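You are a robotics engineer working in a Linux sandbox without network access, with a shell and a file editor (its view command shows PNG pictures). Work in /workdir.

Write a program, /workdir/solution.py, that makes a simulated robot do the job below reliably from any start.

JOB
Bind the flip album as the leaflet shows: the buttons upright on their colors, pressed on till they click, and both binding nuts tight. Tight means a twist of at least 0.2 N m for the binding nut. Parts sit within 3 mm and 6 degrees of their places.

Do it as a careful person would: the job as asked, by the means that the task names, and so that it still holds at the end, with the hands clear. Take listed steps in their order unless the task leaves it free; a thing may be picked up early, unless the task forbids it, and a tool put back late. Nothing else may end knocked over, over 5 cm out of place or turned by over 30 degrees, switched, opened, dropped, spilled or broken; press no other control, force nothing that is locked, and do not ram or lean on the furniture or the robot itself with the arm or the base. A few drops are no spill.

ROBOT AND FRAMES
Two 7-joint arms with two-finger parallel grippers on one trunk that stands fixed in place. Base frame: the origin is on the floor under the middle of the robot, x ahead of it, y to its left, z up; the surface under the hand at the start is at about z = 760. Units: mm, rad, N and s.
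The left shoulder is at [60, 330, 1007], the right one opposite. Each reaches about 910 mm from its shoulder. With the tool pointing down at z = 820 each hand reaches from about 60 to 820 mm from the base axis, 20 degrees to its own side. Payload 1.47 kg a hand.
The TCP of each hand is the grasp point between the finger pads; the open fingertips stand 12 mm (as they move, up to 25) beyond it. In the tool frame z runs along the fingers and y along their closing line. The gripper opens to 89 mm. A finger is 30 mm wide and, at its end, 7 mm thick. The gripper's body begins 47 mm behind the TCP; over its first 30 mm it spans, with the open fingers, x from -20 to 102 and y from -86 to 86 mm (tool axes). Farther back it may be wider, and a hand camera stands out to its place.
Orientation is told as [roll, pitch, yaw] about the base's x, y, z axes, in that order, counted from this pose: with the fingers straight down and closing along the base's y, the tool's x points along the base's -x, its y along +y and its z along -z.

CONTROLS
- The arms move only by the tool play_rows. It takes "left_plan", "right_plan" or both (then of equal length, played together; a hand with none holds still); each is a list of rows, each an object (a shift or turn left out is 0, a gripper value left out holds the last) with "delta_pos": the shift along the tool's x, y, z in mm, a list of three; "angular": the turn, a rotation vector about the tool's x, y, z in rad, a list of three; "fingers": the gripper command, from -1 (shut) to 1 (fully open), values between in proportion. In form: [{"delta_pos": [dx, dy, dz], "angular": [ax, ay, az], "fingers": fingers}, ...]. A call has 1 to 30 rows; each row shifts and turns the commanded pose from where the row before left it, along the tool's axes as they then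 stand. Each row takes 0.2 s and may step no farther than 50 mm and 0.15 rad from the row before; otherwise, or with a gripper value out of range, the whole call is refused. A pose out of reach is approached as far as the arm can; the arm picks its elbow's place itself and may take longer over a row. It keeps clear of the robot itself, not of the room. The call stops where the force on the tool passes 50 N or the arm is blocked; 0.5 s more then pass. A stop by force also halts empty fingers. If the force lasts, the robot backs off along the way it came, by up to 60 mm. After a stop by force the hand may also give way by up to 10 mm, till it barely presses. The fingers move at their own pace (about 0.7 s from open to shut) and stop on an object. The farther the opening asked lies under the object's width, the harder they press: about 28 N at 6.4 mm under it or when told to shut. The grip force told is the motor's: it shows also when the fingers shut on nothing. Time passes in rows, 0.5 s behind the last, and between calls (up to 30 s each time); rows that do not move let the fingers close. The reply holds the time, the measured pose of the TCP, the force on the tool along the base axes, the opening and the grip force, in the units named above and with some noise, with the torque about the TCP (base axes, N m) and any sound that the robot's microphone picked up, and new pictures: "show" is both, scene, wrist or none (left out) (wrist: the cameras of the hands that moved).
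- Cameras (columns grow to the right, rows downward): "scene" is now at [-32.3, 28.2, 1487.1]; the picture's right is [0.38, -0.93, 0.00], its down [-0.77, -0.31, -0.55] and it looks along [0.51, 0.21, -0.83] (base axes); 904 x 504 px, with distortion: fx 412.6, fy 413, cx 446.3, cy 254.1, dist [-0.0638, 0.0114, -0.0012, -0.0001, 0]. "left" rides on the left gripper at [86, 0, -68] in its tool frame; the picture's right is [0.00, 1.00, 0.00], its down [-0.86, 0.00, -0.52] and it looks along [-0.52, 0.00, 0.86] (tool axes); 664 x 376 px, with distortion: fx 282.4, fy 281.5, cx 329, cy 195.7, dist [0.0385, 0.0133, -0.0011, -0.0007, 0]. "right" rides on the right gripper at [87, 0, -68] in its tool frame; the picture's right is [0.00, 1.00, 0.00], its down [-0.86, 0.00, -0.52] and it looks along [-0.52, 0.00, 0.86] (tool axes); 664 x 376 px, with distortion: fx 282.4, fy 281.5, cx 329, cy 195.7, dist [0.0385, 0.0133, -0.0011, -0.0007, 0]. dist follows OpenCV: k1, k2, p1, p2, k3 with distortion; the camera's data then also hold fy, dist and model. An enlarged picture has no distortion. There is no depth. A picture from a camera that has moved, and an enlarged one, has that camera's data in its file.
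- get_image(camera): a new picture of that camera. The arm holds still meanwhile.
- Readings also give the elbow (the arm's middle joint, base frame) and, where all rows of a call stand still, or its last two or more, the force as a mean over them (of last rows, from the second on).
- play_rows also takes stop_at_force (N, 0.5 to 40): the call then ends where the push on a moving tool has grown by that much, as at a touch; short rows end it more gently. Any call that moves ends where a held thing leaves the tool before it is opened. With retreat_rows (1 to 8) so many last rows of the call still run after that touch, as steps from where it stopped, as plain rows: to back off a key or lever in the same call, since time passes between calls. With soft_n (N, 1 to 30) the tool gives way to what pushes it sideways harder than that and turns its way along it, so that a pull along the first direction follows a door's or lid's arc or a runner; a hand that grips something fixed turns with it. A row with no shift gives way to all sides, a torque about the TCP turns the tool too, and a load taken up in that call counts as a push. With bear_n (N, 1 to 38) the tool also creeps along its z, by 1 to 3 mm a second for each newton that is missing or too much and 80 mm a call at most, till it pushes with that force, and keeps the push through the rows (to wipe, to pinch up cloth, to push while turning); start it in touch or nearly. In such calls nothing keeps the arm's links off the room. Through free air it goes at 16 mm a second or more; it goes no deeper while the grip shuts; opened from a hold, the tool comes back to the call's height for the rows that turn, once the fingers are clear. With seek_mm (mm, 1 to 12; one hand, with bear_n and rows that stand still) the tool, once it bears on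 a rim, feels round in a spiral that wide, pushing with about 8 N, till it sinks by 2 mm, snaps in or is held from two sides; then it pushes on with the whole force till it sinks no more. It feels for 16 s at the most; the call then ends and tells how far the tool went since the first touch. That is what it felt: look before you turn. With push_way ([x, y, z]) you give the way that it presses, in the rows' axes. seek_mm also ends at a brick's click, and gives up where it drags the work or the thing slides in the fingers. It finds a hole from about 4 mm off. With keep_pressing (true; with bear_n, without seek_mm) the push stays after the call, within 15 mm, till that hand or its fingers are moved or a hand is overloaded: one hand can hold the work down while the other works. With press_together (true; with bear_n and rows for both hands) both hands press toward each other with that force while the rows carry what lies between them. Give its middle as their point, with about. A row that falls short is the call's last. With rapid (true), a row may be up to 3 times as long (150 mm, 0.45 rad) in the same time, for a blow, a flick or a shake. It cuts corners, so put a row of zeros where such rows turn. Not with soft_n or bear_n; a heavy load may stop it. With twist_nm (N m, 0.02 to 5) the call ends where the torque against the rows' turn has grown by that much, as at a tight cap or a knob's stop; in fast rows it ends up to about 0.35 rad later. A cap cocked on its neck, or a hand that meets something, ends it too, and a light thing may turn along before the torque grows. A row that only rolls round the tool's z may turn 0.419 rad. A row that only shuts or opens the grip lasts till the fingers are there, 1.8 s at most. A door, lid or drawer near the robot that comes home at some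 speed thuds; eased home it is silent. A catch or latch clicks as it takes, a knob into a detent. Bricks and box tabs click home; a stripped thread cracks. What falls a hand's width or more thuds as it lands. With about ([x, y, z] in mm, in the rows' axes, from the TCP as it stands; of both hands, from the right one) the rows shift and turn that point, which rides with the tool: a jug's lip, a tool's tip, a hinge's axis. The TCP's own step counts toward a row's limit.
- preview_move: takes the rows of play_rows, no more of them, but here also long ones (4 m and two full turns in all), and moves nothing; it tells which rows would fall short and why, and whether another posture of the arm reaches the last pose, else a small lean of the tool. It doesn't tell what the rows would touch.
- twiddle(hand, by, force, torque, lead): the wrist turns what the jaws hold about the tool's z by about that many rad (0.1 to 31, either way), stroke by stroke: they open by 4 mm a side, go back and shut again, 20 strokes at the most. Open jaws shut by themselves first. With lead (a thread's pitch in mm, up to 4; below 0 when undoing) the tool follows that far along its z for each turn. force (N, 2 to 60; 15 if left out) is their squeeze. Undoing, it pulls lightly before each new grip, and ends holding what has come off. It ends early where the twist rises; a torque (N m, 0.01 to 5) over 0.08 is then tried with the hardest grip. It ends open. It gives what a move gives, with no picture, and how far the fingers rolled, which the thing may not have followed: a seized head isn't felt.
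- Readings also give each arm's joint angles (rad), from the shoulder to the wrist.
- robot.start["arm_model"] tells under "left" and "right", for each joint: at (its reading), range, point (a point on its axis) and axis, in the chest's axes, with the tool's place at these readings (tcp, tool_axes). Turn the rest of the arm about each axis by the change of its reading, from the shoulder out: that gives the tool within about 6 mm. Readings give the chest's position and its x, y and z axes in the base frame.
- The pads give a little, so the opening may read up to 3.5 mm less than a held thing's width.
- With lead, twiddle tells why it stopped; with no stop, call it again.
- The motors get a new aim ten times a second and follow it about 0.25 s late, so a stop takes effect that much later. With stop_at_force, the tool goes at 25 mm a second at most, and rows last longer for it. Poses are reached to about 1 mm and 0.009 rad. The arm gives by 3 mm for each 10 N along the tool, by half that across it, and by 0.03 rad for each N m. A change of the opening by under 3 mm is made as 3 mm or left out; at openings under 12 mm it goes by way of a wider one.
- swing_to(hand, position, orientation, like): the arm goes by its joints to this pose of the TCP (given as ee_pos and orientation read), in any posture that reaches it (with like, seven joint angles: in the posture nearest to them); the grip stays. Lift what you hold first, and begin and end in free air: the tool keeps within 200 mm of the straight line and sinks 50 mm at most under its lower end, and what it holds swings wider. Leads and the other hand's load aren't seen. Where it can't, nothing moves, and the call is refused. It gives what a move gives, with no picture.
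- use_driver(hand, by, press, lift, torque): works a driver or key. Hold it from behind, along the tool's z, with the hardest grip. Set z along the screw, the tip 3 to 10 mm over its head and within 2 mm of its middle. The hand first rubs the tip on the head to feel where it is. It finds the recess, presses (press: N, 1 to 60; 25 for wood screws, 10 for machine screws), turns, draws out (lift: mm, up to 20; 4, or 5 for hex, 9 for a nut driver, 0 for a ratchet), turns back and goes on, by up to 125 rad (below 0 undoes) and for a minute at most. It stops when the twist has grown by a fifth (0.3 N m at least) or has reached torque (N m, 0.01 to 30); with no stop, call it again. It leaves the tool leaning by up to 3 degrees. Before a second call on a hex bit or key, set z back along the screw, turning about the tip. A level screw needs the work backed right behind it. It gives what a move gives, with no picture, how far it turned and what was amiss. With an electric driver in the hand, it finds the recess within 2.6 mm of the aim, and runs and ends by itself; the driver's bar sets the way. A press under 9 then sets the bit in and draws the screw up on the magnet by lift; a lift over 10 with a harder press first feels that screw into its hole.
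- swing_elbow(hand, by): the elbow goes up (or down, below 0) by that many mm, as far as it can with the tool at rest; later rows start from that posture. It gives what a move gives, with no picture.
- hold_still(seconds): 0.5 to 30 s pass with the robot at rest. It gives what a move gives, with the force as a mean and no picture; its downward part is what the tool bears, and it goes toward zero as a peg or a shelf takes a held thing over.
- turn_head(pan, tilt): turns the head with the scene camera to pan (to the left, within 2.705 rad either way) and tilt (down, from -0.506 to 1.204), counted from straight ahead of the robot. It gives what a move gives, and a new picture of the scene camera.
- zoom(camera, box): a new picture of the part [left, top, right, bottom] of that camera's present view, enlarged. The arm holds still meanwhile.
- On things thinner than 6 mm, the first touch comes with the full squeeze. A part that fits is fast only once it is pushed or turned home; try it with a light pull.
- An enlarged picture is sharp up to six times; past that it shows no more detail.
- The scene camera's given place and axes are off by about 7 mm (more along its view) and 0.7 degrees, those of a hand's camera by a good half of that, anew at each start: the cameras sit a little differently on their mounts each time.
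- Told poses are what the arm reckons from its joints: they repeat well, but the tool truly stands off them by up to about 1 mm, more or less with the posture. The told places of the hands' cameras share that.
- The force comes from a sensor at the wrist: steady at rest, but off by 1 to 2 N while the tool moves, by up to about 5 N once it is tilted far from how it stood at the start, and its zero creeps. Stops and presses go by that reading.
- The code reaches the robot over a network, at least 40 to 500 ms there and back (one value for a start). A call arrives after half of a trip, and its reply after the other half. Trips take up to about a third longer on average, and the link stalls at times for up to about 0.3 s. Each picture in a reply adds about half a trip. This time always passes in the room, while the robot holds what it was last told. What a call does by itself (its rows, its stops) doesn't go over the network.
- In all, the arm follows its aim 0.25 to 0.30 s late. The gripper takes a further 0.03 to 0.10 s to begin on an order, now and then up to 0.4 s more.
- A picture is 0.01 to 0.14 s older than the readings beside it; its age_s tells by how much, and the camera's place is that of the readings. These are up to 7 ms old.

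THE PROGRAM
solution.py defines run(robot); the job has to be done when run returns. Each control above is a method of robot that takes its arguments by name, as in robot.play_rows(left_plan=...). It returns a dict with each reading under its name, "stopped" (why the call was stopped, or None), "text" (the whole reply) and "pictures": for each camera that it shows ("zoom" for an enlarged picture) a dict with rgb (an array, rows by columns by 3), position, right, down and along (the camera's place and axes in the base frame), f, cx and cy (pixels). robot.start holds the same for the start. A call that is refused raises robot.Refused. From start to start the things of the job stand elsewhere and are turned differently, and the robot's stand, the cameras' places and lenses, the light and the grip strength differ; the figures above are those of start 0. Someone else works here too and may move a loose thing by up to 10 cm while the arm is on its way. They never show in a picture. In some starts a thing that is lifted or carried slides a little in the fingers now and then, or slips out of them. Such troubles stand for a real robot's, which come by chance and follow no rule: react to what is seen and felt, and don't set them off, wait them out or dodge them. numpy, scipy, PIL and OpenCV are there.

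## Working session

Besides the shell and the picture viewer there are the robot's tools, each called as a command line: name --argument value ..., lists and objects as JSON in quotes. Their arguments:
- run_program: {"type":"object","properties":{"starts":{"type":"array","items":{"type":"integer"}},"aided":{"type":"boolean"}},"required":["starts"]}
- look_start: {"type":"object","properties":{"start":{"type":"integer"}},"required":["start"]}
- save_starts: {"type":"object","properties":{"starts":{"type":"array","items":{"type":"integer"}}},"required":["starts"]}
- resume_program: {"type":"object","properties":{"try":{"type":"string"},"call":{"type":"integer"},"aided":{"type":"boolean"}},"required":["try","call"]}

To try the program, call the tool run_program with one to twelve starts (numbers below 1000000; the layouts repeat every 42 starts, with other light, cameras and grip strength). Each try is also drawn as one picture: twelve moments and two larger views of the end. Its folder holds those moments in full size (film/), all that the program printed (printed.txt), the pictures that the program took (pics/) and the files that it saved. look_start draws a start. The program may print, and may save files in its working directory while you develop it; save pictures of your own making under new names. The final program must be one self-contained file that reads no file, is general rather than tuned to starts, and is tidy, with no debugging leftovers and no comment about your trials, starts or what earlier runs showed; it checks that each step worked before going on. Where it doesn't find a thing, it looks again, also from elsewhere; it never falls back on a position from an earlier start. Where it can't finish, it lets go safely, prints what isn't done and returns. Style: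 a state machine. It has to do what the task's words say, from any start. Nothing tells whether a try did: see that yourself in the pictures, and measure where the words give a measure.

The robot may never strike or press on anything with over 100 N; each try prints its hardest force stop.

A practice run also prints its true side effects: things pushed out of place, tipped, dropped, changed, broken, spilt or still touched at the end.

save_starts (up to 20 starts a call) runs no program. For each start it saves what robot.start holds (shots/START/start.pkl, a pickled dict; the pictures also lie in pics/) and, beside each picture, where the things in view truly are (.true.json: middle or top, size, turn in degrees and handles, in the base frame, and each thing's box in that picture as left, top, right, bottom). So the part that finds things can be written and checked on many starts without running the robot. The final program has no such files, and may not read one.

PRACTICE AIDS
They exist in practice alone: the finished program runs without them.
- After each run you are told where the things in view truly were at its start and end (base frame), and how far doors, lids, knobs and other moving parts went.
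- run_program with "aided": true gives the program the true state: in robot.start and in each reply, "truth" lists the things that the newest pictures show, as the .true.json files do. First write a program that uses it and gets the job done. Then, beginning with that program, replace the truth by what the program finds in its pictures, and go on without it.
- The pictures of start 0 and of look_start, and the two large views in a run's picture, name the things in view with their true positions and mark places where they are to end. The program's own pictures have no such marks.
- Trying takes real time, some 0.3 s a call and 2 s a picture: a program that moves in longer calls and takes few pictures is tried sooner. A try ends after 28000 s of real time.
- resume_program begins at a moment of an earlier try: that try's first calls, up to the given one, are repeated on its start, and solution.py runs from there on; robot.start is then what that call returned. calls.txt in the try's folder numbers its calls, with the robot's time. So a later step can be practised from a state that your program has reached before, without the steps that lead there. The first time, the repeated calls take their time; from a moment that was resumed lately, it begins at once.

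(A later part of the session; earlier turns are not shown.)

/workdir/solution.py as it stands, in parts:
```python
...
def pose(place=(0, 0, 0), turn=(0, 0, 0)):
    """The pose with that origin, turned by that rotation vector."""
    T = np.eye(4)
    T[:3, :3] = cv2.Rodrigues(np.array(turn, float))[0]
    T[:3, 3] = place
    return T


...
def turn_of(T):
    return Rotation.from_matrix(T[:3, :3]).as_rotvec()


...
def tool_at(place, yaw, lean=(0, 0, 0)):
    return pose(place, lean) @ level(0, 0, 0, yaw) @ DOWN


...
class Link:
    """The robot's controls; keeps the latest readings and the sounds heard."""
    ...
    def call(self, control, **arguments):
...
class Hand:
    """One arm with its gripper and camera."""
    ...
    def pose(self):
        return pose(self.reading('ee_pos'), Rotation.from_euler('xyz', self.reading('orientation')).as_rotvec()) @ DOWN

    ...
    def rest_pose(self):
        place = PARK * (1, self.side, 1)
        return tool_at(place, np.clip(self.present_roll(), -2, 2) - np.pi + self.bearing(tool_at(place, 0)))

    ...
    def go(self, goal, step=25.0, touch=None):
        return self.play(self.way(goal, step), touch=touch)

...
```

```bash
cd /workdir && cut -c1-215 runs/016_start0/log.txt | sed -n 1,175p
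```

```text
    0.0 SURVEY step -1 (after call 0)
    4.1       c1 play l 13  [ 330.5  538.6 1060.4] [0.  0.  1.8] F [0.1 0.  0.1] w 88.8 0.0   
    7.5       c2 play r 13  [ 329.8 -540.5 1060. ] [ 0.   0.  -1.8] F [-0.2  0.1 -0.4] w 88.8 0.1   
    7.5    sightings#0 18 of 18 missing []
    7.5        cat button 0.96 [  78.12 -186.26    8.9 ] yaw 159.2 lean [-0.6 -0.5]
    7.5        pumpkin button 0.98 [-121.84 -161.68    5.42] yaw -23.1 lean [ -0.3 -26.5]
    7.5        bat button 0.93 [109.56 126.47   9.7 ] yaw 175.7 lean [-0.4  0.2]
    7.5        ghost button 0.93 [ 132.96 -105.05    2.1 ] yaw 96.1 lean [1.4 0.5]
    7.5        washer 0.75 [-75.    32.48   3.65] yaw -0.0 lean [-3.7 -2.1]
    7.5        washer 0.76 [-75.17 -28.41   4.  ] yaw -0.0 lean [-2.7 -0. ]
    7.5        nut 0.77 [52.46 66.4  21.3 ] yaw -7.8 lean [ 0.3 -0.9]
    7.5        nut 0.74 [-125.96  104.51   19.46] yaw 0.7 lean [ 0.7 -1.1]
    7.5 REGISTER step 0 (after call 7)
   20.6       c8 play l 18  [441.  185.9 895.4] [ 0.   -0.01  1.57] F [0.1 0.2 0.1] w 88.8 0.0   
   21.6       c9 play l 1  [441.1 185.8 895.4] [ 0.   -0.01  1.58] F [0.4 0.2 0.1] w 88.8 0.1   
   23.3       c11 play l 1  [441.1 185.8 895.4] [ 0.   -0.01  1.58] F [0.3 0.  0.1] w 50.0 0.1   
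   24.8       c13 play l 1  [441.1 185.8 895.4] [ 0.   -0.01  1.58] F [0.3 0.  0.1] w 20.0 0.0   
   27.4       c15 play l 3  [470.4 202.3 916.2] [-0.    0.    1.57] F [-0.1 -0.2  0.2] w 69.6 0.0   
   27.4    album#4 [0.82, 0.51, 0.95] shift [ 4.43 -2.9  -0.23] [474.96 180.12 780.57] yaw 0.0 lean [0. 0.]
   27.4 CHOOSE step 0 (after call 16)
   27.4    plan spacer left binds gap 12 w 14 G [ 0.    0.   19.92] yaw 90.0 lean [0. 0.] tool [ 477.96 -142.81  800.92] yaw 87.8 lean [0. 0.] goal [494.96 180.14 786.8 ] yaw 0.0 lean [0. 0.] cpu 0.1
   27.4 LOOK step 0 (after call 16)
   31.7       c17 play l 15  [ 479.3 -122.7  891.8] [0.   0.   1.53] F [ 0.1 -0.1  0. ] w 69.6 0.1   
   31.7    measure#5 spacer 0.91 shift [-3.35  2.76 -0.24] turn [-0.39  1.89  2.2 ] [ 474.61 -140.05  780.76] yaw -0.0 lean [-0.4  1.9] | err [-0.49 -0.07 -0.24] true yaw -90.0 tilt 0
   31.7 CHOOSE step 0 (after call 18)
   31.7    plan spacer left binds gap 12 w 14 G [ 0.    0.   19.92] yaw 90.0 lean [0. 0.] tool [ 474.61 -140.14  800.92] yaw 90.0 lean [0. 0.] goal [494.96 180.14 786.8 ] yaw 0.0 lean [0. 0.] cpu 0.1
   31.7 PICK step 0 (after call 18)
   35.4       c19 play l 4  [ 476.2 -139.6  831.8] [-0.   -0.    1.57] F [ 0.1  0.1 -0.1] w 25.6 0.0   
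   37.4       c20 play l 6 4.0 [ 473.8 -140.5  824.8] [-0.   -0.    1.57] F [ 0.4 -0.1  0.1] w 25.6 0.1   
   39.4       c21 play l 6 4.0 [ 475.4 -139.5  815.1] [0.   0.   1.57] F [ 0.1 -0.1  0. ] w 25.6 0.0   
   41.4       c22 play l 6 4.0 [ 474.2 -140.1  800.7] [0.   0.   1.57] F [0.1 0.  0. ] w 25.6 0.0   
   43.1       c23 play l 1  [ 474.1 -140.1  800.9] [0.   0.   1.57] F [0.  0.6 0.2] w 14.0 27.7   
   44.5       c24 play l 3  [ 474.1 -140.   812.7] [0.   0.   1.57] F [ 0.1  0.2 -0.6] w 14.0 28.2   
   44.5 CARRY step 0 (after call 24)
   48.3       c25 play l 15  [451.1 180.3 870.5] [-0.01  0.    1.58] F [ 0.1 -0.5  0.5] w 14.0 27.5   
   48.3 ALIGN step 0 (after call 25)
   48.3    measure#6 spacer 0.79 shift [ 0.06  0.34 -0.62] turn [-0.02  1.57 -0.02] [451.3  180.6  849.98] yaw 0.5 lean [-0.   0.9] | err [ 0.25  0.6  -0.02] true yaw -90.0 tilt 0
   48.3    album#7 [0.73, 0.32, 0.83] shift [-0.17 -0.37  0.26] [474.78 179.75 781.06] yaw -0.0 lean [0. 0.]
   48.3 INSERT step 0 (after call 27)
   50.9       c28 play l 4  [494.7 179.3 869.7] [-0.02  0.    1.57] F [-0.2  0.3  0.3] w 14.0 28.0   
   52.3       c29 play l 3 4.0 [494.3 178.9 866.5] [-0.02 -0.01  1.57] F [-0.1  0.5 -0.3] w 14.0 28.4   
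   53.7       c30 play l 3 4.0 [493.9 180.3 863.6] [-0.02  0.    1.57] F [0.1 0.2 0. ] w 14.0 27.9   
   55.5       c31 play l 5 4.0 [494.4 178.9 857.1] [-0.03  0.    1.57] F [ 0.1 -0.2  0.1] w 14.0 27.9   
   56.9       c32 play l 10 4.0 [494.9 178.8 850.8] [-0.03  0.    1.57] F [-0.5  0.   1. ] w 14.0 27.8   stopped in row 4 (left hand): the force on the tool changed by as much as was asked; the commanded pose now li
   56.9 !! SETBACK the spacer did not go on
   56.9 RECOVER step 0 (after call 32)
   58.5       c33 play l 4  [494.2 178.7 880.6] [-0.02 -0.    1.57] F [ 0.1  0.2 -0.5] w 14.0 27.8   
   58.5 CARRY step 0 (after call 33)
   60.0       c34 play l 3  [452.8 179.8 869.6] [-0.01  0.    1.57] F [0.1 0.6 0. ] w 14.0 28.2   
   60.0 ALIGN step 0 (after call 34)
   60.0    measure#8 spacer 0.80 shift [-0.01 -0.03 -0.04] turn [ 0.04  0.15 -0.02] [452.95 180.03 849.04] yaw -0.1 lean [-0.1  1.2] | err [-0.11  0.03 -0.95] true yaw -90.0 tilt 0
   60.0    album#9 [0.75, 0.46, 0.85] shift [-0.45 -0.91 -0.69] [474.33 178.83 780.38] yaw -0.1 lean [0. 0.]
   60.0 INSERT step 0 (after call 36)
   62.5       c37 play l 4  [494.5 178.7 869.7] [-0.03  0.01  1.57] F [-0.3 -0.1 -0.1] w 14.0 27.9   
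   64.0       c38 play l 4 4.0 [493.  178.8 865.8] [-0.02 -0.    1.57] F [ 0.4  0.2 -0.1] w 14.0 27.9   
   65.5       c39 play l 3 4.0 [494.2 178.3 862.5] [-0.03  0.    1.57] F [ 0.3  0.  -0.1] w 14.0 27.9   
   67.2       c40 play l 5 4.0 [493.8 178.8 857.5] [-0.02  0.01  1.57] F [ 0.  -0.2 -0.1] w 14.0 28.0   
   70.0       c41 play l 10 4.0 [493.8 178.7 809.5] [-0.03  0.    1.57] F [ 0.4 -0.3  0.1] w 14.0 27.7   
   71.8       c42 play l 6 4.0 [494.1 178.7 806.8] [-0.03 -0.    1.57] F [-0.2 -0.2  0.2] w 14.0 27.4   stopped in row 5 (left hand): the force on the tool changed by as much as was asked; the commanded pose now li
   71.8 LET_GO step 0 (after call 42)
   73.0       c43 play l 1  [494.1 178.6 806.8] [-0.03 -0.    1.57] F [-0.4 -0.2  0. ] w 18.8 0.0   
   74.6       c44 play l 4  [493.6 178.6 830.7] [-0.03 -0.    1.57] F [-0.2  0.1 -0.1] w 18.8 0.0   
   74.6 CHECK step 0 (after call 44)
   76.3       c45 play l 4  [495.3 198.5 897.7] [-0.    0.    1.57] F [-0.3 -0.7  0.3] w 70.4 0.0   
   76.3    measure#10 spacer 0.87 shift [ 0.86 -0.4   0.06] turn [-0.2   0.6  -0.04] [495.19 178.42 786.44] yaw -0.1 lean [-0.2  0.6] | err [ 0.16 -0.59 -0.56] true yaw -90.0 tilt 0
   76.3 CHOOSE step 1 (after call 46)
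   76.3    plan green page left binds gap 12 w 58.0 G [ 0.    0.   15.89] yaw 90.0 lean [0. 0.] tool [428.28 342.77 792.69] yaw 90.1 lean [0. 0.] goal [474.33 178.83 788.18] yaw -0.1 lean [0. 0.] cpu 0.0
   76.3 LOOK step 1 (after call 46)
   79.3       c47 play l 9  [426.9 362.8 892.9] [ 0.01 -0.    1.58] F [ 0.  -0.1  0. ] w 70.4 0.1   
   79.3    measure#11 green page 0.91 shift [-5.4   1.95 -0.02] turn [-0.05 -1.41 -0.11] [422.88 344.72 776.78] yaw -0.0 lean [-0.1 -1.4] | err [-0.17 -0.28 -0.12] true yaw -90.0 tilt 0
   79.3 CHOOSE step 1 (after call 48)
   79.3    plan green page left binds gap 12 w 58.0 G [ 0.    0.   15.89] yaw 90.0 lean [0. 0.] tool [422.88 344.72 792.69] yaw 90.0 lean [0. 0.] goal [474.33 178.83 788.18] yaw -0.1 lean [0. 0.] cpu 0.0
   79.3 PICK step 1 (after call 48)
   81.3       c49 play l 4  [423.6 344.8 822.9] [-0.    0.    1.57] F [ 0.  -0.1  0.3] w 70.4 0.0   
   83.3       c50 play l 6 4.0 [423.3 344.8 816.9] [-0.    0.    1.57] F [ 0.   0.1 -0.3] w 70.4 0.1   
   85.4       c51 play l 6 4.0 [422.7 344.6 806.7] [ 0.   -0.01  1.57] F [-0.1  0.   0.5] w 70.4 0.0   
   87.3       c52 play l 6 4.0 [422.3 345.  792.6] [0.01 0.01 1.58] F [ 0.2  0.  -0.1] w 70.4 0.1   
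   89.3       c53 play l 1  [422.4 344.7 792.9] [0.01 0.01 1.58] F [0.3 0.1 0.2] w 58.0 26.8   
   91.5       c54 play l 3  [421.9 344.5 804.2] [0.01 0.01 1.58] F [0.3 0.  0. ] w 58.0 26.8   
   91.5 CARRY step 1 (after call 54)
   94.3       c55 play l 9  [410.6 178.7 861.4] [0.   0.   1.57] F [0.3 0.2 0.1] w 58.0 27.2   
   94.3 ALIGN step 1 (after call 55)
   94.3    measure#12 green page 0.87 shift [0.04 0.15 0.37] turn [-0.09  1.19  0.12] [410.6  178.91 845.67] yaw -0.3 lean [0.1 1. ] | err [-0.36 -0.09 -0.23] true yaw -90.0 tilt 1
   94.3    album#13 [0.56, 0.33, 0.75] shift [ 1.06 -0.05 -0.18] [475.39 178.78 780.2 ] yaw -1.5 lean [0. 0.]
   94.3 INSERT step 1 (after call 57)
   97.1       c58 play l 6  [475.2 179.2 860.9] [-0.02  0.    1.55] F [ 0.  -0.2  0. ] w 58.0 27.1   
   98.7       c59 play l 4 4.0 [474.9 179.4 857.5] [-0.02  0.    1.55] F [ 0.1 -0.1  0. ] w 58.0 27.3   
  100.2       c60 play l 4 4.0 [475.2 178.3 852.8] [-0.01  0.    1.54] F [ 0.6 -0.2  0.2] w 58.0 27.2   
  102.3       c61 play l 5 4.0 [475.5 177.6 851.5] [-0.02  0.    1.55] F [-0.3  0.   1. ] w 58.0 27.2   stopped in row 5 (left hand): the force on the tool changed by as much as was asked; the commanded pose now li
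  102.3 !! SETBACK the green page did not go on
  102.3 RECOVER step 1 (after call 61)
  103.7       c62 play l 3  [475.1 178.1 870.7] [-0.02  0.    1.55] F [-0.1 -0.2  0.3] w 58.0 27.1   
  103.7 CARRY step 1 (after call 62)
  105.3       c63 play l 4  [410.7 179.5 861.5] [0.   0.   1.57] F [ 0.3 -0.2  0. ] w 58.0 26.5   
  105.3 ALIGN step 1 (after call 63)
  105.3    measure#14 green page 0.88 shift [ 0.01 -0.03 -0.01] turn [-0.01 -0.01  0.01] [410.72 179.71 845.76] yaw -0.2 lean [0.2 1. ] | err [-0.25 -0.3  -0.14] true yaw -90.0 tilt 1
  105.3    album#15 [0.64, 0.44, 0.87] shift [-0.93  0.64  0.18] [474.47 179.42 780.38] yaw -0.2 lean [0. 0.]
  105.3 INSERT step 1 (after call 65)
  108.1       c66 play l 6  [474.2 178.7 861.7] [-0.02  0.    1.57] F [-0.1  0.1  0.3] w 58.0 27.2   
  109.7       c67 play l 4 4.0 [474.4 179.1 856.4] [-0.02  0.01  1.57] F [ 0.5 -0.1  0.3] w 58.0 27.0   
  111.1       c68 play l 3 4.0 [473.7 179.8 853.9] [-0.01  0.    1.57] F [ 0.1 -0.1  0.2] w 58.0 27.2   
  112.9       c69 play l 5 4.0 [474.6 179.  847.8] [-0.02  0.    1.57] F [ 0.1 -0.3  0.2] w 58.0 27.1   
  115.5       c70 play l 9 4.0 [474.6 178.8 807.3] [-0.02  0.01  1.57] F [-0.2 -0.1  0.3] w 58.0 27.4   
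  117.5       c71 play l 6 4.0 [474.3 178.7 804.5] [-0.02  0.01  1.57] F [0.1 0.1 0.8] w 58.0 27.0   stopped in row 6 (left hand): the force on the tool changed by as much as was asked; the commanded pose now li
  117.5 LET_GO step 1 (after call 71)
  118.7       c72 play l 1  [474.2 178.7 804.5] [-0.02  0.01  1.57] F [-0.1  0.2  0.1] w 62.8 0.0   
  120.1       c73 play l 3  [474.  179.  826.2] [-0.02  0.01  1.57] F [ 0.3 -0.2  0.1] w 62.8 0.1   
  120.1 CHECK step 1 (after call 73)
  122.0       c74 play l 5  [474.5 199.1 904.6] [-0.   -0.    1.57] F [ 0.   0.2 -0.3] w 69.6 0.1   
  122.0    measure#16 green page 0.90 shift [ 0.12 -0.83  0.79] turn [ 0.17 -0.46 -0.07] [474.59 178.59 788.97] yaw -0.2 lean [ 0.2 -0.5] | err [-0.43 -0.42  0.07] true yaw -90.0 tilt 0
  122.0 CHOOSE step 2 (after call 75)
  122.0    plan spacer left binds gap 12 w 14 G [ 0.    8.   19.92] yaw 90.0 lean [0. 0.] tool [ 522.22 -135.03  800.92] yaw 87.7 lean [0. 0.] goal [494.47 179.37 794.18] yaw 179.8 lean [0. 0.] cpu 0.1
  122.0 LOOK step 2 (after call 75)
  126.3       c76 play l 15  [ 523.2 -123.4  890.3] [-0.   -0.    1.53] F [-0.2  0.2  0.6] w 69.6 0.1   
  126.3    measure#17 spacer 0.94 shift [-2.08  3.09  0.54] turn [-0.09  1.51  2.34] [ 519.82 -139.93  781.54] yaw 0.0 lean [-0.1  1.5] | err [0.74 0.06 0.54] true yaw -90.0 tilt 0
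  126.3 CHOOSE step 2 (after call 77)
  126.3    plan spacer left binds gap 12 w 14 G [ 0.    8.   19.92] yaw 90.0 lean [0. 0.] tool [ 519.82 -131.73  800.92] yaw 90.0 lean [0. 0.] goal [494.47 179.37 794.18] yaw 179.8 lean [0. 0.] cpu 0.1
  126.3 PICK step 2 (after call 77)
  128.7       c78 play l 4  [ 519.6 -131.7  830.8] [0.01 0.   1.58] F [0.1 0.  0.1] w 26.0 0.0   
  130.5       c79 play l 5 4.0 [ 519.3 -132.3  824.6] [-0.   -0.    1.57] F [ 0.7 -0.1  0.4] w 26.0 0.1   
  132.5       c80 play l 6 4.0 [ 519.6 -131.9  813.8] [-0.    0.    1.58] F [ 0.1 -0.5 -0.1] w 26.0 0.0   
  134.5       c81 play l 6 4.0 [ 520.3 -131.3  801.8] [0.01 0.   1.57] F [-0.4  0.1  0.5] w 26.0 0.0   
  135.7       c82 play l 1  [ 520.2 -131.2  801.8] [0.01 0.   1.57] F [-0.4  0.2  0.6] w 14.0 19.1   
  137.2       c83 play l 3  [ 520.8 -131.9  814.7] [0.01 0.   1.57] F [0.  0.2 0.1] w 14.0 19.5   
  137.2 CARRY step 2 (after call 83)
  142.8       c84 play l 24  [450.4 172.1 869.2] [ 0.01  0.   -1.58] F [-0.2 -0.1  0. ] w 14.0 19.5   
  142.8 ALIGN step 2 (after call 84)
  142.8    measure#18 spacer 0.84 shift [-0.08  0.29 -1.08] turn [ 0.15  0.24 -0.12] [450.46 180.88 847.3 ] yaw 179.8 lean [-0.3 -0.1] | err [-0.53 -0.13 -0.7 ] true yaw 90.0 tilt 1
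  142.8    album#19 [0.85, 0.51, 0.89] shift [ 0.15 -0.34  0.08] [474.62 179.08 780.46] yaw -0.2 lean [0. 0.]
  142.8 INSERT step 2 (after call 86)
  145.4       c87 play l 4  [495.8 170.9 869.6] [ 0.    0.01 -1.57] F [0.5 0.1 0.4] w 14.0 19.3   
  146.8       c88 play l 3 4.0 [494.8 169.6 866.8] [ 0.    0.01 -1.57] F [-0.2  0.   0. ] w 14.0 19.4   
  148.2       c89 play l 3 4.0 [494.4 169.7 864.5] [ 0.    0.01 -1.57] F [0.  0.2 0.4] w 14.0 18.8   
  150.2       c90 play l 6 4.0 [494.2 170.6 858. ] [ 0.01  0.   -1.57] F [ 0.3 -0.1  0.1] w 14.0 19.2   
  152.6       c91 play l 8 4.0 [494. 170. 819.] [ 0.    0.   -1.58] F [-0.1  0.   0.4] w 14.0 19.4   
  154.6       c92 play l 6 4.0 [494.1 169.8 815.9] [ 0.    0.01 -1.57] F [0.2 0.2 1. ] w 14.0 19.7   stopped in row 6 (left hand): the force on the tool changed by as much as was asked; the commanded pose now li
  154.6 LET_GO step 2 (after call 92)
  155.8       c93 play l 1  [494.  169.8 815.8] [ 0.    0.01 -1.57] F [0.2 0.2 0. ] w 19.2 0.1   
  157.2       c94 play l 3  [494.2 169.6 839.7] [ 0.    0.01 -1.57] F [-0.2 -0.3  0.2] w 19.2 0.1   
  157.2 CHECK step 2 (after call 94)
  158.8       c95 play l 4  [494.9 159.4 904. ] [-0.01  0.   -1.57] F [-0.2  0.2  0.1] w 70.4 0.0   
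  158.8    measure#20 spacer 0.86 shift [-0.83  0.04  0.08] turn [-0.41 -1.05  0.29] [493.79 179.04 794.34] yaw 0.1 lean [-0.4 -1.1] | err [-0.16  0.02 -0.66] true yaw 90.0 tilt 0
  158.8 CHOOSE step 3 (after call 96)
  158.8    plan cream page left binds gap 12 w 58.0 G [ 0.    0.   15.89] yaw 90.0 lean [0. 0.] tool [533.09 497.44 792.69] yaw 90.2 lean [0. 0.] goal [474.62 179.08 796.06] yaw -0.2 lean [0. 0.] cpu 0.0
  158.8 LOOK step 3 (after call 96)
  164.9       c97 play l 24  [533.6 517.9 892.1] [-0.01  0.01  1.57] F [-0.1 -0.3  0. ] w 70.4 0.0   
  164.9    measure#21 cream page 0.93 shift [-5.66  2.42  0.25] turn [-0.06 -0.08 -0.19] [527.44 499.85 777.05] yaw -0.0 lean [-0.1 -0.1] | err [ 0.44 -0.14  0.15] true yaw -90.0 tilt 0
  164.9 CHOOSE step 3 (after call 98)
  164.9    plan cream page left binds gap 12 w 58.0 G [ 0.    0.   15.89] yaw 90.0 lean [0. 0.] tool [527.44 499.94 792.69] yaw 90.0 lean [0. 0.] goal [474.62 179.08 796.06] yaw -0.2 lean [0. 0.] cpu 0.0
  164.9 PICK step 3 (after call 98)
  166.9       c99 play l 4  [527.1 499.9 822.6] [ 0.   -0.    1.57] F [0.3 0.2 0.1] w 70.4 0.1   
  168.6       c100 play l 5 4.0 [527.2 499.5 816. ] [ 0.   -0.    1.57] F [-0.2  0.1  0.3] w 70.4 0.0   
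  170.6       c101 play l 6 4.0 [527.  500.5 806.7] [ 0.   -0.    1.57] F [ 0.1 -0.3  0.2] w 70.4 0.1   
  172.6       c102 play l 6 4.0 [527.9 499.5 792.9] [-0.01  0.    1.56] F [-0.2 -0.2  0.2] w 70.4 0.0   
  174.8       c103 play l 1  [528.  499.5 793.1] [-0.01  0.    1.56] F [-0.2 -0.1  0.4] w 58.0 27.3   
  176.2       c104 play l 3  [527.7 499.2 804.8] [-0.01  0.    1.56] F [-0.1 -0.1 -0.2] w 58.0 27.6   
  176.2 CARRY step 3 (after call 104)
  180.2       c105 play l 15  [411.2 179.1 862.5] [0.   0.   1.57] F [ 0.1 -0.2  0.1] w 58.0 27.0   
  180.2 ALIGN step 3 (after call 105)
  180.2    measure#22 cream page 0.82 shift [-0.04 -0.37  0.83] turn [ 0.02 -1.8  -0.28] [411.13 179.17 847.03] yaw -0.2 lean [ 0.  -1.2] | err [ 0.09 -0.83  0.13] true yaw -90.0 tilt 1
  180.2    album#23 [0.65, 0.38, 0.85] shift [-0.88 -0.57  0.43] [473.74 178.51 780.89] yaw -0.4 lean [0. 0.]
  180.2 INSERT step 3 (after call 107)
  183.0       c108 play l 6  [474.8 179.5 862.4] [0.02 0.   1.56] F [0.  0.2 0.2] w 58.0 27.8   
  184.7       c109 play l 5 4.0 [473.6 178.1 857.6] [0.02 0.   1.56] F [-0.1  0.1  0. ] w 58.0 26.7   
  186.3       c110 play l 4 4.0 [475.1 178.5 853.4] [0.02 0.   1.56] F [ 0.1  0.1 -0.2] w 58.0 27.3   
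  188.1       c111 play l 5 4.0 [473.6 178.5 848.5] [0.02 0.   1.57] F [1.3 0.9 1.3] w 58.0 27.3   
  189.5       c112 play l 7 4.0 [474.6 178.7 842.3] [0.02 0.   1.56] F [1.1 1.1 0.7] w 58.0 27.2   stopped in row 4 (left hand): the force on the tool changed by as much as was asked; the commanded pose now li
  189.5 !! SETBACK the cream page did not go on
  189.5 RECOVER step 3 (after call 112)
  191.2       c113 play l 4  [474.1 178.  871.4] [0.02 0.   1.56] F [-0.5  0.1  0.4] w 58.0 27.7   
  191.2 CARRY step 3 (after call 113)
  192.8       c114 play l 4  [410.1 179.6 860.4] [ 0.01 -0.    1.56] F [-0.3  0.2  0.3] w 58.0 27.3   
  192.8 ALIGN step 3 (after call 114)
  192.8    measure#24 cream page 0.82 shift [ 0.   -0.02  0.12] turn [-0.05 -0.17  0.03] [409.99 179.76 845.06] yaw -0.2 lean [ 0.4 -1.2] | err [-0.05 -0.25  0.16] true yaw -90.0 tilt 1
  192.8    album#25 [0.66, 0.37, 0.85] shift [ 0.07  0.44 -0.09] [473.81 178.96 780.8 ] yaw -0.4 lean [0. 0.]
```

```bash
cd /workdir && cp solution.py /tmp/sol_keep.py && cat src/[0-9]*.py > solution.py && cat >> solution.py <<'E'
def run(robot):
    np.set_printoptions(precision=2, suppress=True, linewidth=220)
    L=Link(robot); h=Hand(L,'left'); f=open('log.txt','w')
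    Hand(L,'right').go(Hand(L,'right').rest_pose(),40)
    h.go(tool_at((480,180,1000),np.pi/2),40)
    cmd=np.eye(4); P0=h.pose; last=np.zeros(3)
    def step(d,n=1,**k):
        nonlocal cmd,last
        L.call('play_rows',left_plan=[{'delta_pos':list(np.array(d,float)/n)}]*n,**k); cmd=cmd@pose(d)
        e=np.linalg.inv(P0@cmd)@h.pose
        print(L.now['t'],d,n,k,'err',e[:3,3],'change',e[:3,3]-last,np.round(turn_of(e),3),file=f); last=e[:3,3].copy()
    for i in range(5): step((0,0,0))
    for i in range(3): step((0,0,0),6)
    for d in (0.1,0.3,0.6,1.2):
        for i in range(6): step((0,0,d))
    for i in range(6): step((0.3*(-1)**i,0,0))
    for i in range(8): step((0,0,3))
    for i in range(8): step((0,0,3),3,stop_at_force=4)
    for i in range(5): step((0,0,3),10,stop_at_force=4)
    for i in range(5): step((0,0,10),3)
    for i in range(3):
        L.call('hold_still',seconds=2); print(np.linalg.inv(P0@cmd)[:3]@h.pose[:,3],file=f)
    f.close()
E
```

```text
(no output)
```

run_program --starts '[0]' --aided true

```text
start 0: the program ran to its end; ended at 95 s after 69 calls; force stops 0; side effects: none; picture: runs/017_start0/film.png
truly, at the start (base frame, mm): spacer strip middle [387.0, -140.0, 778.0], turned -90.0 degrees; green album page middle [423.0, 345.0, 779.0], turned -90.0 degrees; spacer strip middle [431.0, -140.0, 778.0], turned -90.0 degrees; cream album page middle [527.0, 500.0, 779.0], turned -90.0 degrees; spacer strip middle [475.0, -140.0, 778.0], turned -90.0 degrees; purple album page middle [423.0, 15.0, 779.0], turned -90.0 degrees; spacer strip middle [519.0, -140.0, 778.0], turned -90.0 degrees; orange album page middle [423.0, 500.0, 779.0], turned -90.0 degrees; spacer strip middle [563.0, -140.0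, 778.0], turned -90.0 degrees; album front cover middle [527.0, 345.0, 778.0], turned -90.0 degrees; washer middle [395.0, 210.0, 776.0], turned -90.0 degrees; washer middle [395.0, 150.0, 776.0], turned -90.0 degrees; pumpkin button middle [354.0, 18.0, 769.0], turned -111.0 degrees; ghost button middle [606.0, 75.0, 765.0], turned 5.0 degrees; cat button middle [552.0, -6.0, 771.0], turned 70.0 degrees; bat button middle [584.0, 306.0, 771.0], turned 86.0 degrees
truly, at the end (base frame, mm): spacer strip middle [387.0, -140.0, 778.0], turned -90.0 degrees; green album page middle [423.0, 345.0, 779.0], turned -90.0 degrees; spacer strip middle [431.0, -140.0, 778.0], turned -90.0 degrees; cream album page middle [527.0, 500.0, 779.0], turned -90.0 degrees; spacer strip middle [475.0, -140.0, 778.0], turned -90.0 degrees; purple album page middle [423.0, 15.0, 779.0], turned -90.0 degrees; spacer strip middle [519.0, -140.0, 778.0], turned -90.0 degrees; orange album page middle [423.0, 500.0, 779.0], turned -90.0 degrees; spacer strip middle [563.0, -140.0, 778.0], turned -90.0 degrees; album front cover middle [527.0, 345.0, 778.0], turned -90.0 degrees; washer middle [395.0, 210.0, 776.0], turned -90.0 degrees; washer middle [395.0, 150.0, 776.0], turned -90.0 degrees; pumpkin button middle [354.0, 18.0, 769.0], turned -111.0 degrees; ghost button middle [606.0, 75.0, 765.0], turned 5.0 degrees; cat button middle [552.0, -6.0, 771.0], turned 70.0 degrees; bat button middle [584.0, 306.0, 771.0], turned 86.0 degrees
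```

```bash
cd /workdir && sed "s/{'stop_at_force': 4}/G/; s/{}//" runs/017_start0/log.txt
```

```text
7.5 (0, 0, 0) 1  err [-0.1  0.2 -0.3] change [-0.1  0.2 -0.3] [-0. -0.  0.]
8.5 (0, 0, 0) 1  err [-0.1  0.1 -0.3] change [ 0.  -0.1 -0. ] [-0. -0.  0.]
9.4 (0, 0, 0) 1  err [-0.1  0.1 -0.3] change [0. 0. 0.] [-0. -0.  0.]
10.4 (0, 0, 0) 1  err [-0.1  0.1 -0.3] change [0. 0. 0.] [-0. -0.  0.]
11.4 (0, 0, 0) 1  err [-0.1  0.1 -0.3] change [0. 0. 0.] [-0. -0.  0.]
13.4 (0, 0, 0) 6  err [-0.1  0.1 -0.3] change [0. 0. 0.] [-0. -0.  0.]
15.4 (0, 0, 0) 6  err [-0.1  0.1 -0.3] change [0. 0. 0.] [-0. -0.  0.]
17.4 (0, 0, 0) 6  err [-0.1  0.1 -0.3] change [0. 0. 0.] [-0. -0.  0.]
18.5 (0, 0, 0.1) 1  err [-0.1  0.1 -0.4] change [ 0.   0.  -0.1] [-0. -0.  0.]
19.5 (0, 0, 0.1) 1  err [-0.1  0.1 -0.5] change [ 0.   0.  -0.1] [-0. -0.  0.]
20.4 (0, 0, 0.1) 1  err [-0.1  0.1 -0.6] change [ 0.   0.  -0.1] [-0. -0.  0.]
21.4 (0, 0, 0.1) 1  err [-0.1  0.1 -0.7] change [ 0.  -0.  -0.1] [-0. -0.  0.]
22.4 (0, 0, 0.1) 1  err [-0.1  0.1 -0.8] change [ 0.   0.  -0.1] [-0. -0.  0.]
23.4 (0, 0, 0.1) 1  err [-0.1  0.2 -0.9] change [-0.   0.1 -0.1] [-0. -0.  0.]
24.4 (0, 0, 0.3) 1  err [-0.3  0.2 -0.3] change [-0.2 -0.   0.6] [-0. -0.  0.]
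25.4 (0, 0, 0.3) 1  err [-0.3  0.1 -0.7] change [ 0.  -0.1 -0.4] [-0. -0.  0.]
26.3 (0, 0, 0.3) 1  err [-0.3  0.1 -1. ] change [ 0.   0.  -0.3] [-0. -0.  0.]
27.4 (0, 0, 0.3) 1  err [-0.3  0.1 -1.3] change [ 0.  -0.  -0.3] [-0. -0.  0.]
28.3 (0, 0, 0.3) 1  err [-0.1   0.19 -0.2 ] change [0.2  0.09 1.1 ] [-0. -0.  0.]
29.3 (0, 0, 0.3) 1  err [-0.1   0.09 -0.6 ] change [ 0.  -0.1 -0.4] [-0. -0.  0.]
30.3 (0, 0, 0.6) 1  err [-0.1   0.39 -0.2 ] change [-0.    0.29  0.4 ] [-0. -0.  0.]
31.3 (0, 0, 0.6) 1  err [-0.1   0.29 -0.9 ] change [ 0.  -0.1 -0.7] [-0. -0.  0.]
32.3 (0, 0, 0.6) 1  err [ 0.6  -0.22 -0.3 ] change [ 0.7  -0.51  0.6 ] [-0. -0.  0.]
33.3 (0, 0, 0.6) 1  err [ 0.3  -0.12 -0.9 ] change [-0.3  0.1 -0.6] [-0. -0.  0.]
34.2 (0, 0, 0.6) 1  err [ 0.2  -0.23 -0.3 ] change [-0.1  -0.11  0.6 ] [-0. -0.  0.]
35.2 (0, 0, 0.6) 1  err [ 0.4  -0.23 -0.2 ] change [ 0.2 -0.   0.1] [-0. -0.  0.]
36.2 (0, 0, 1.2) 1  err [ 0.5  -0.23 -0.2 ] change [ 0.1  -0.01 -0.  ] [-0. -0.  0.]
37.2 (0, 0, 1.2) 1  err [ 0.4   0.06 -0.4 ] change [-0.1   0.29 -0.2 ] [-0. -0.  0.]
38.2 (0, 0, 1.2) 1  err [ 0.5  -0.15 -0.4 ] change [ 0.1  -0.21 -0.  ] [-0. -0.  0.]
39.1 (0, 0, 1.2) 1  err [ 0.4  -0.05 -0.7 ] change [-0.1  0.1 -0.3] [-0. -0.  0.]
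40.1 (0, 0, 1.2) 1  err [ 0.3  -0.06 -0.6 ] change [-0.1  -0.01  0.1 ] [-0. -0.  0.]
41.1 (0, 0, 1.2) 1  err [ 0.4  -0.16 -0.9 ] change [ 0.1 -0.1 -0.3] [-0. -0.  0.]
42.1 (0.3, 0, 0) 1  err [ 0.1  -0.16 -0.9 ] change [-0.3  0.   0. ] [-0. -0.  0.]
43.2 (-0.3, 0, 0) 1  err [ 0.4  -0.16 -0.9 ] change [ 0.3 -0.   0. ] [-0. -0.  0.]
44.2 (0.3, 0, 0) 1  err [ 0.1  -0.16 -0.9 ] change [-0.3  0.   0. ] [-0. -0.  0.]
45.2 (-0.3, 0, 0) 1  err [ 0.4  -0.16 -0.9 ] change [ 0.3 -0.   0. ] [-0. -0.  0.]
46.2 (0.3, 0, 0) 1  err [ 0.1  -0.16 -0.9 ] change [-0.3  0.   0. ] [-0. -0.  0.]
47.1 (-0.3, 0, 0) 1  err [ 0.4  -0.16 -0.9 ] change [ 0.3 -0.   0. ] [-0. -0.  0.]
48.1 (0, 0, 3) 1  err [ 0.4  -0.08 -0.4 ] change [-0.    0.08  0.5 ] [-0. -0.  0.]
49.1 (0, 0, 3) 1  err [ 0.3  -0.19 -0.4 ] change [-0.1  -0.12 -0.  ] [-0. -0.  0.]
50.1 (0, 0, 3) 1  err [ 0.5  -0.21 -0.2 ] change [ 0.2  -0.02  0.2 ] [-0. -0.  0.]
51.1 (0, 0, 3) 1  err [ 0.2  -0.32 -0.2 ] change [-0.3  -0.12 -0.  ] [-0. -0.  0.]
52.0 (0, 0, 3) 1  err [ 0.5  -0.24 -0.5 ] change [ 0.3   0.09 -0.3 ] [-0. -0.  0.]
53.0 (0, 0, 3) 1  err [ 0.3  -0.35 -1.  ] change [-0.2  -0.11 -0.5 ] [-0. -0.  0.]
54.0 (0, 0, 3) 1  err [ 0.5  -0.27 -0.8 ] change [0.2  0.08 0.2 ] [-0. -0.  0.]
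55.0 (0, 0, 3) 1  err [ 0.3  -0.58 -0.3 ] change [-0.2  -0.32  0.5 ] [-0. -0.  0.]
56.4 (0, 0, 3) 3 G err [ 0.5 -0.7 -0.8] change [ 0.2  -0.11 -0.5 ] [-0. -0.  0.]
57.8 (0, 0, 3) 3 G err [ 0.9  -0.11 -0.5 ] change [0.4  0.58 0.3 ] [-0. -0.  0.]
59.2 (0, 0, 3) 3 G err [ 0.6  -0.03  0.  ] change [-0.3   0.08  0.5 ] [-0. -0.  0.]
60.6 (0, 0, 3) 3 G err [ 0.3   0.06 -0.7 ] change [-0.3   0.09 -0.7 ] [-0. -0.  0.]
62.0 (0, 0, 3) 3 G err [ 0.6  -0.26 -0.6 ] change [ 0.3  -0.32  0.1 ] [-0. -0.  0.]
63.4 (0, 0, 3) 3 G err [ 0.6  -0.47 -0.4 ] change [ 0.   -0.22  0.2 ] [-0. -0.  0.]
64.8 (0, 0, 3) 3 G err [ 0.4  -0.49 -0.5 ] change [-0.2  -0.01 -0.1 ] [-0. -0.  0.]
66.2 (0, 0, 3) 3 G err [ 0.5 -0.6 -0.1] change [ 0.1  -0.12  0.4 ] [-0. -0.  0.]
68.9 (0, 0, 3) 10 G err [ 0.4  -0.72 -0.1 ] change [-0.1  -0.12 -0.  ] [-0. -0.  0.]
71.7 (0, 0, 3) 10 G err [ 0.5  -0.73 -1.  ] change [ 0.1  -0.01 -0.9 ] [-0. -0.  0.]
74.5 (0, 0, 3) 10 G err [ 0.5  -0.35 -0.5 ] change [-0.    0.38  0.5 ] [-0. -0.  0.]
77.3 (0, 0, 3) 10 G err [ 0.5  -0.36 -0.3 ] change [ 0.   -0.02  0.2 ] [-0. -0.  0.]
80.1 (0, 0, 3) 10 G err [ 0.1  -0.28 -0.  ] change [-0.4   0.08  0.3 ] [-0. -0.  0.]
81.5 (0, 0, 10) 3  err [ 0.3  -0.73 -0.7 ] change [ 0.2  -0.45 -0.7 ] [-0. -0.  0.]
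82.8 (0, 0, 10) 3  err [-0.   -0.38 -0.7 ] change [-0.3   0.35  0.  ] [-0. -0.  0.]
84.4 (0, 0, 10) 3  err [ 0.2  -0.53 -0.3 ] change [ 0.2  -0.15  0.4 ] [-0. -0.  0.]
85.8 (0, 0, 10) 3  err [ 0.1  -0.48 -0.5 ] change [-0.1   0.05 -0.2 ] [-0. -0.  0.]
87.2 (0, 0, 10) 3  err [ 0.3  -0.73 -1.1 ] change [ 0.2  -0.25 -0.6 ] [-0. -0.  0.]
[ 0.1  -0.92 -1.3 ]
[ 0.1  -0.92 -1.3 ]
[ 0.1  -0.92 -1.3 ]
```

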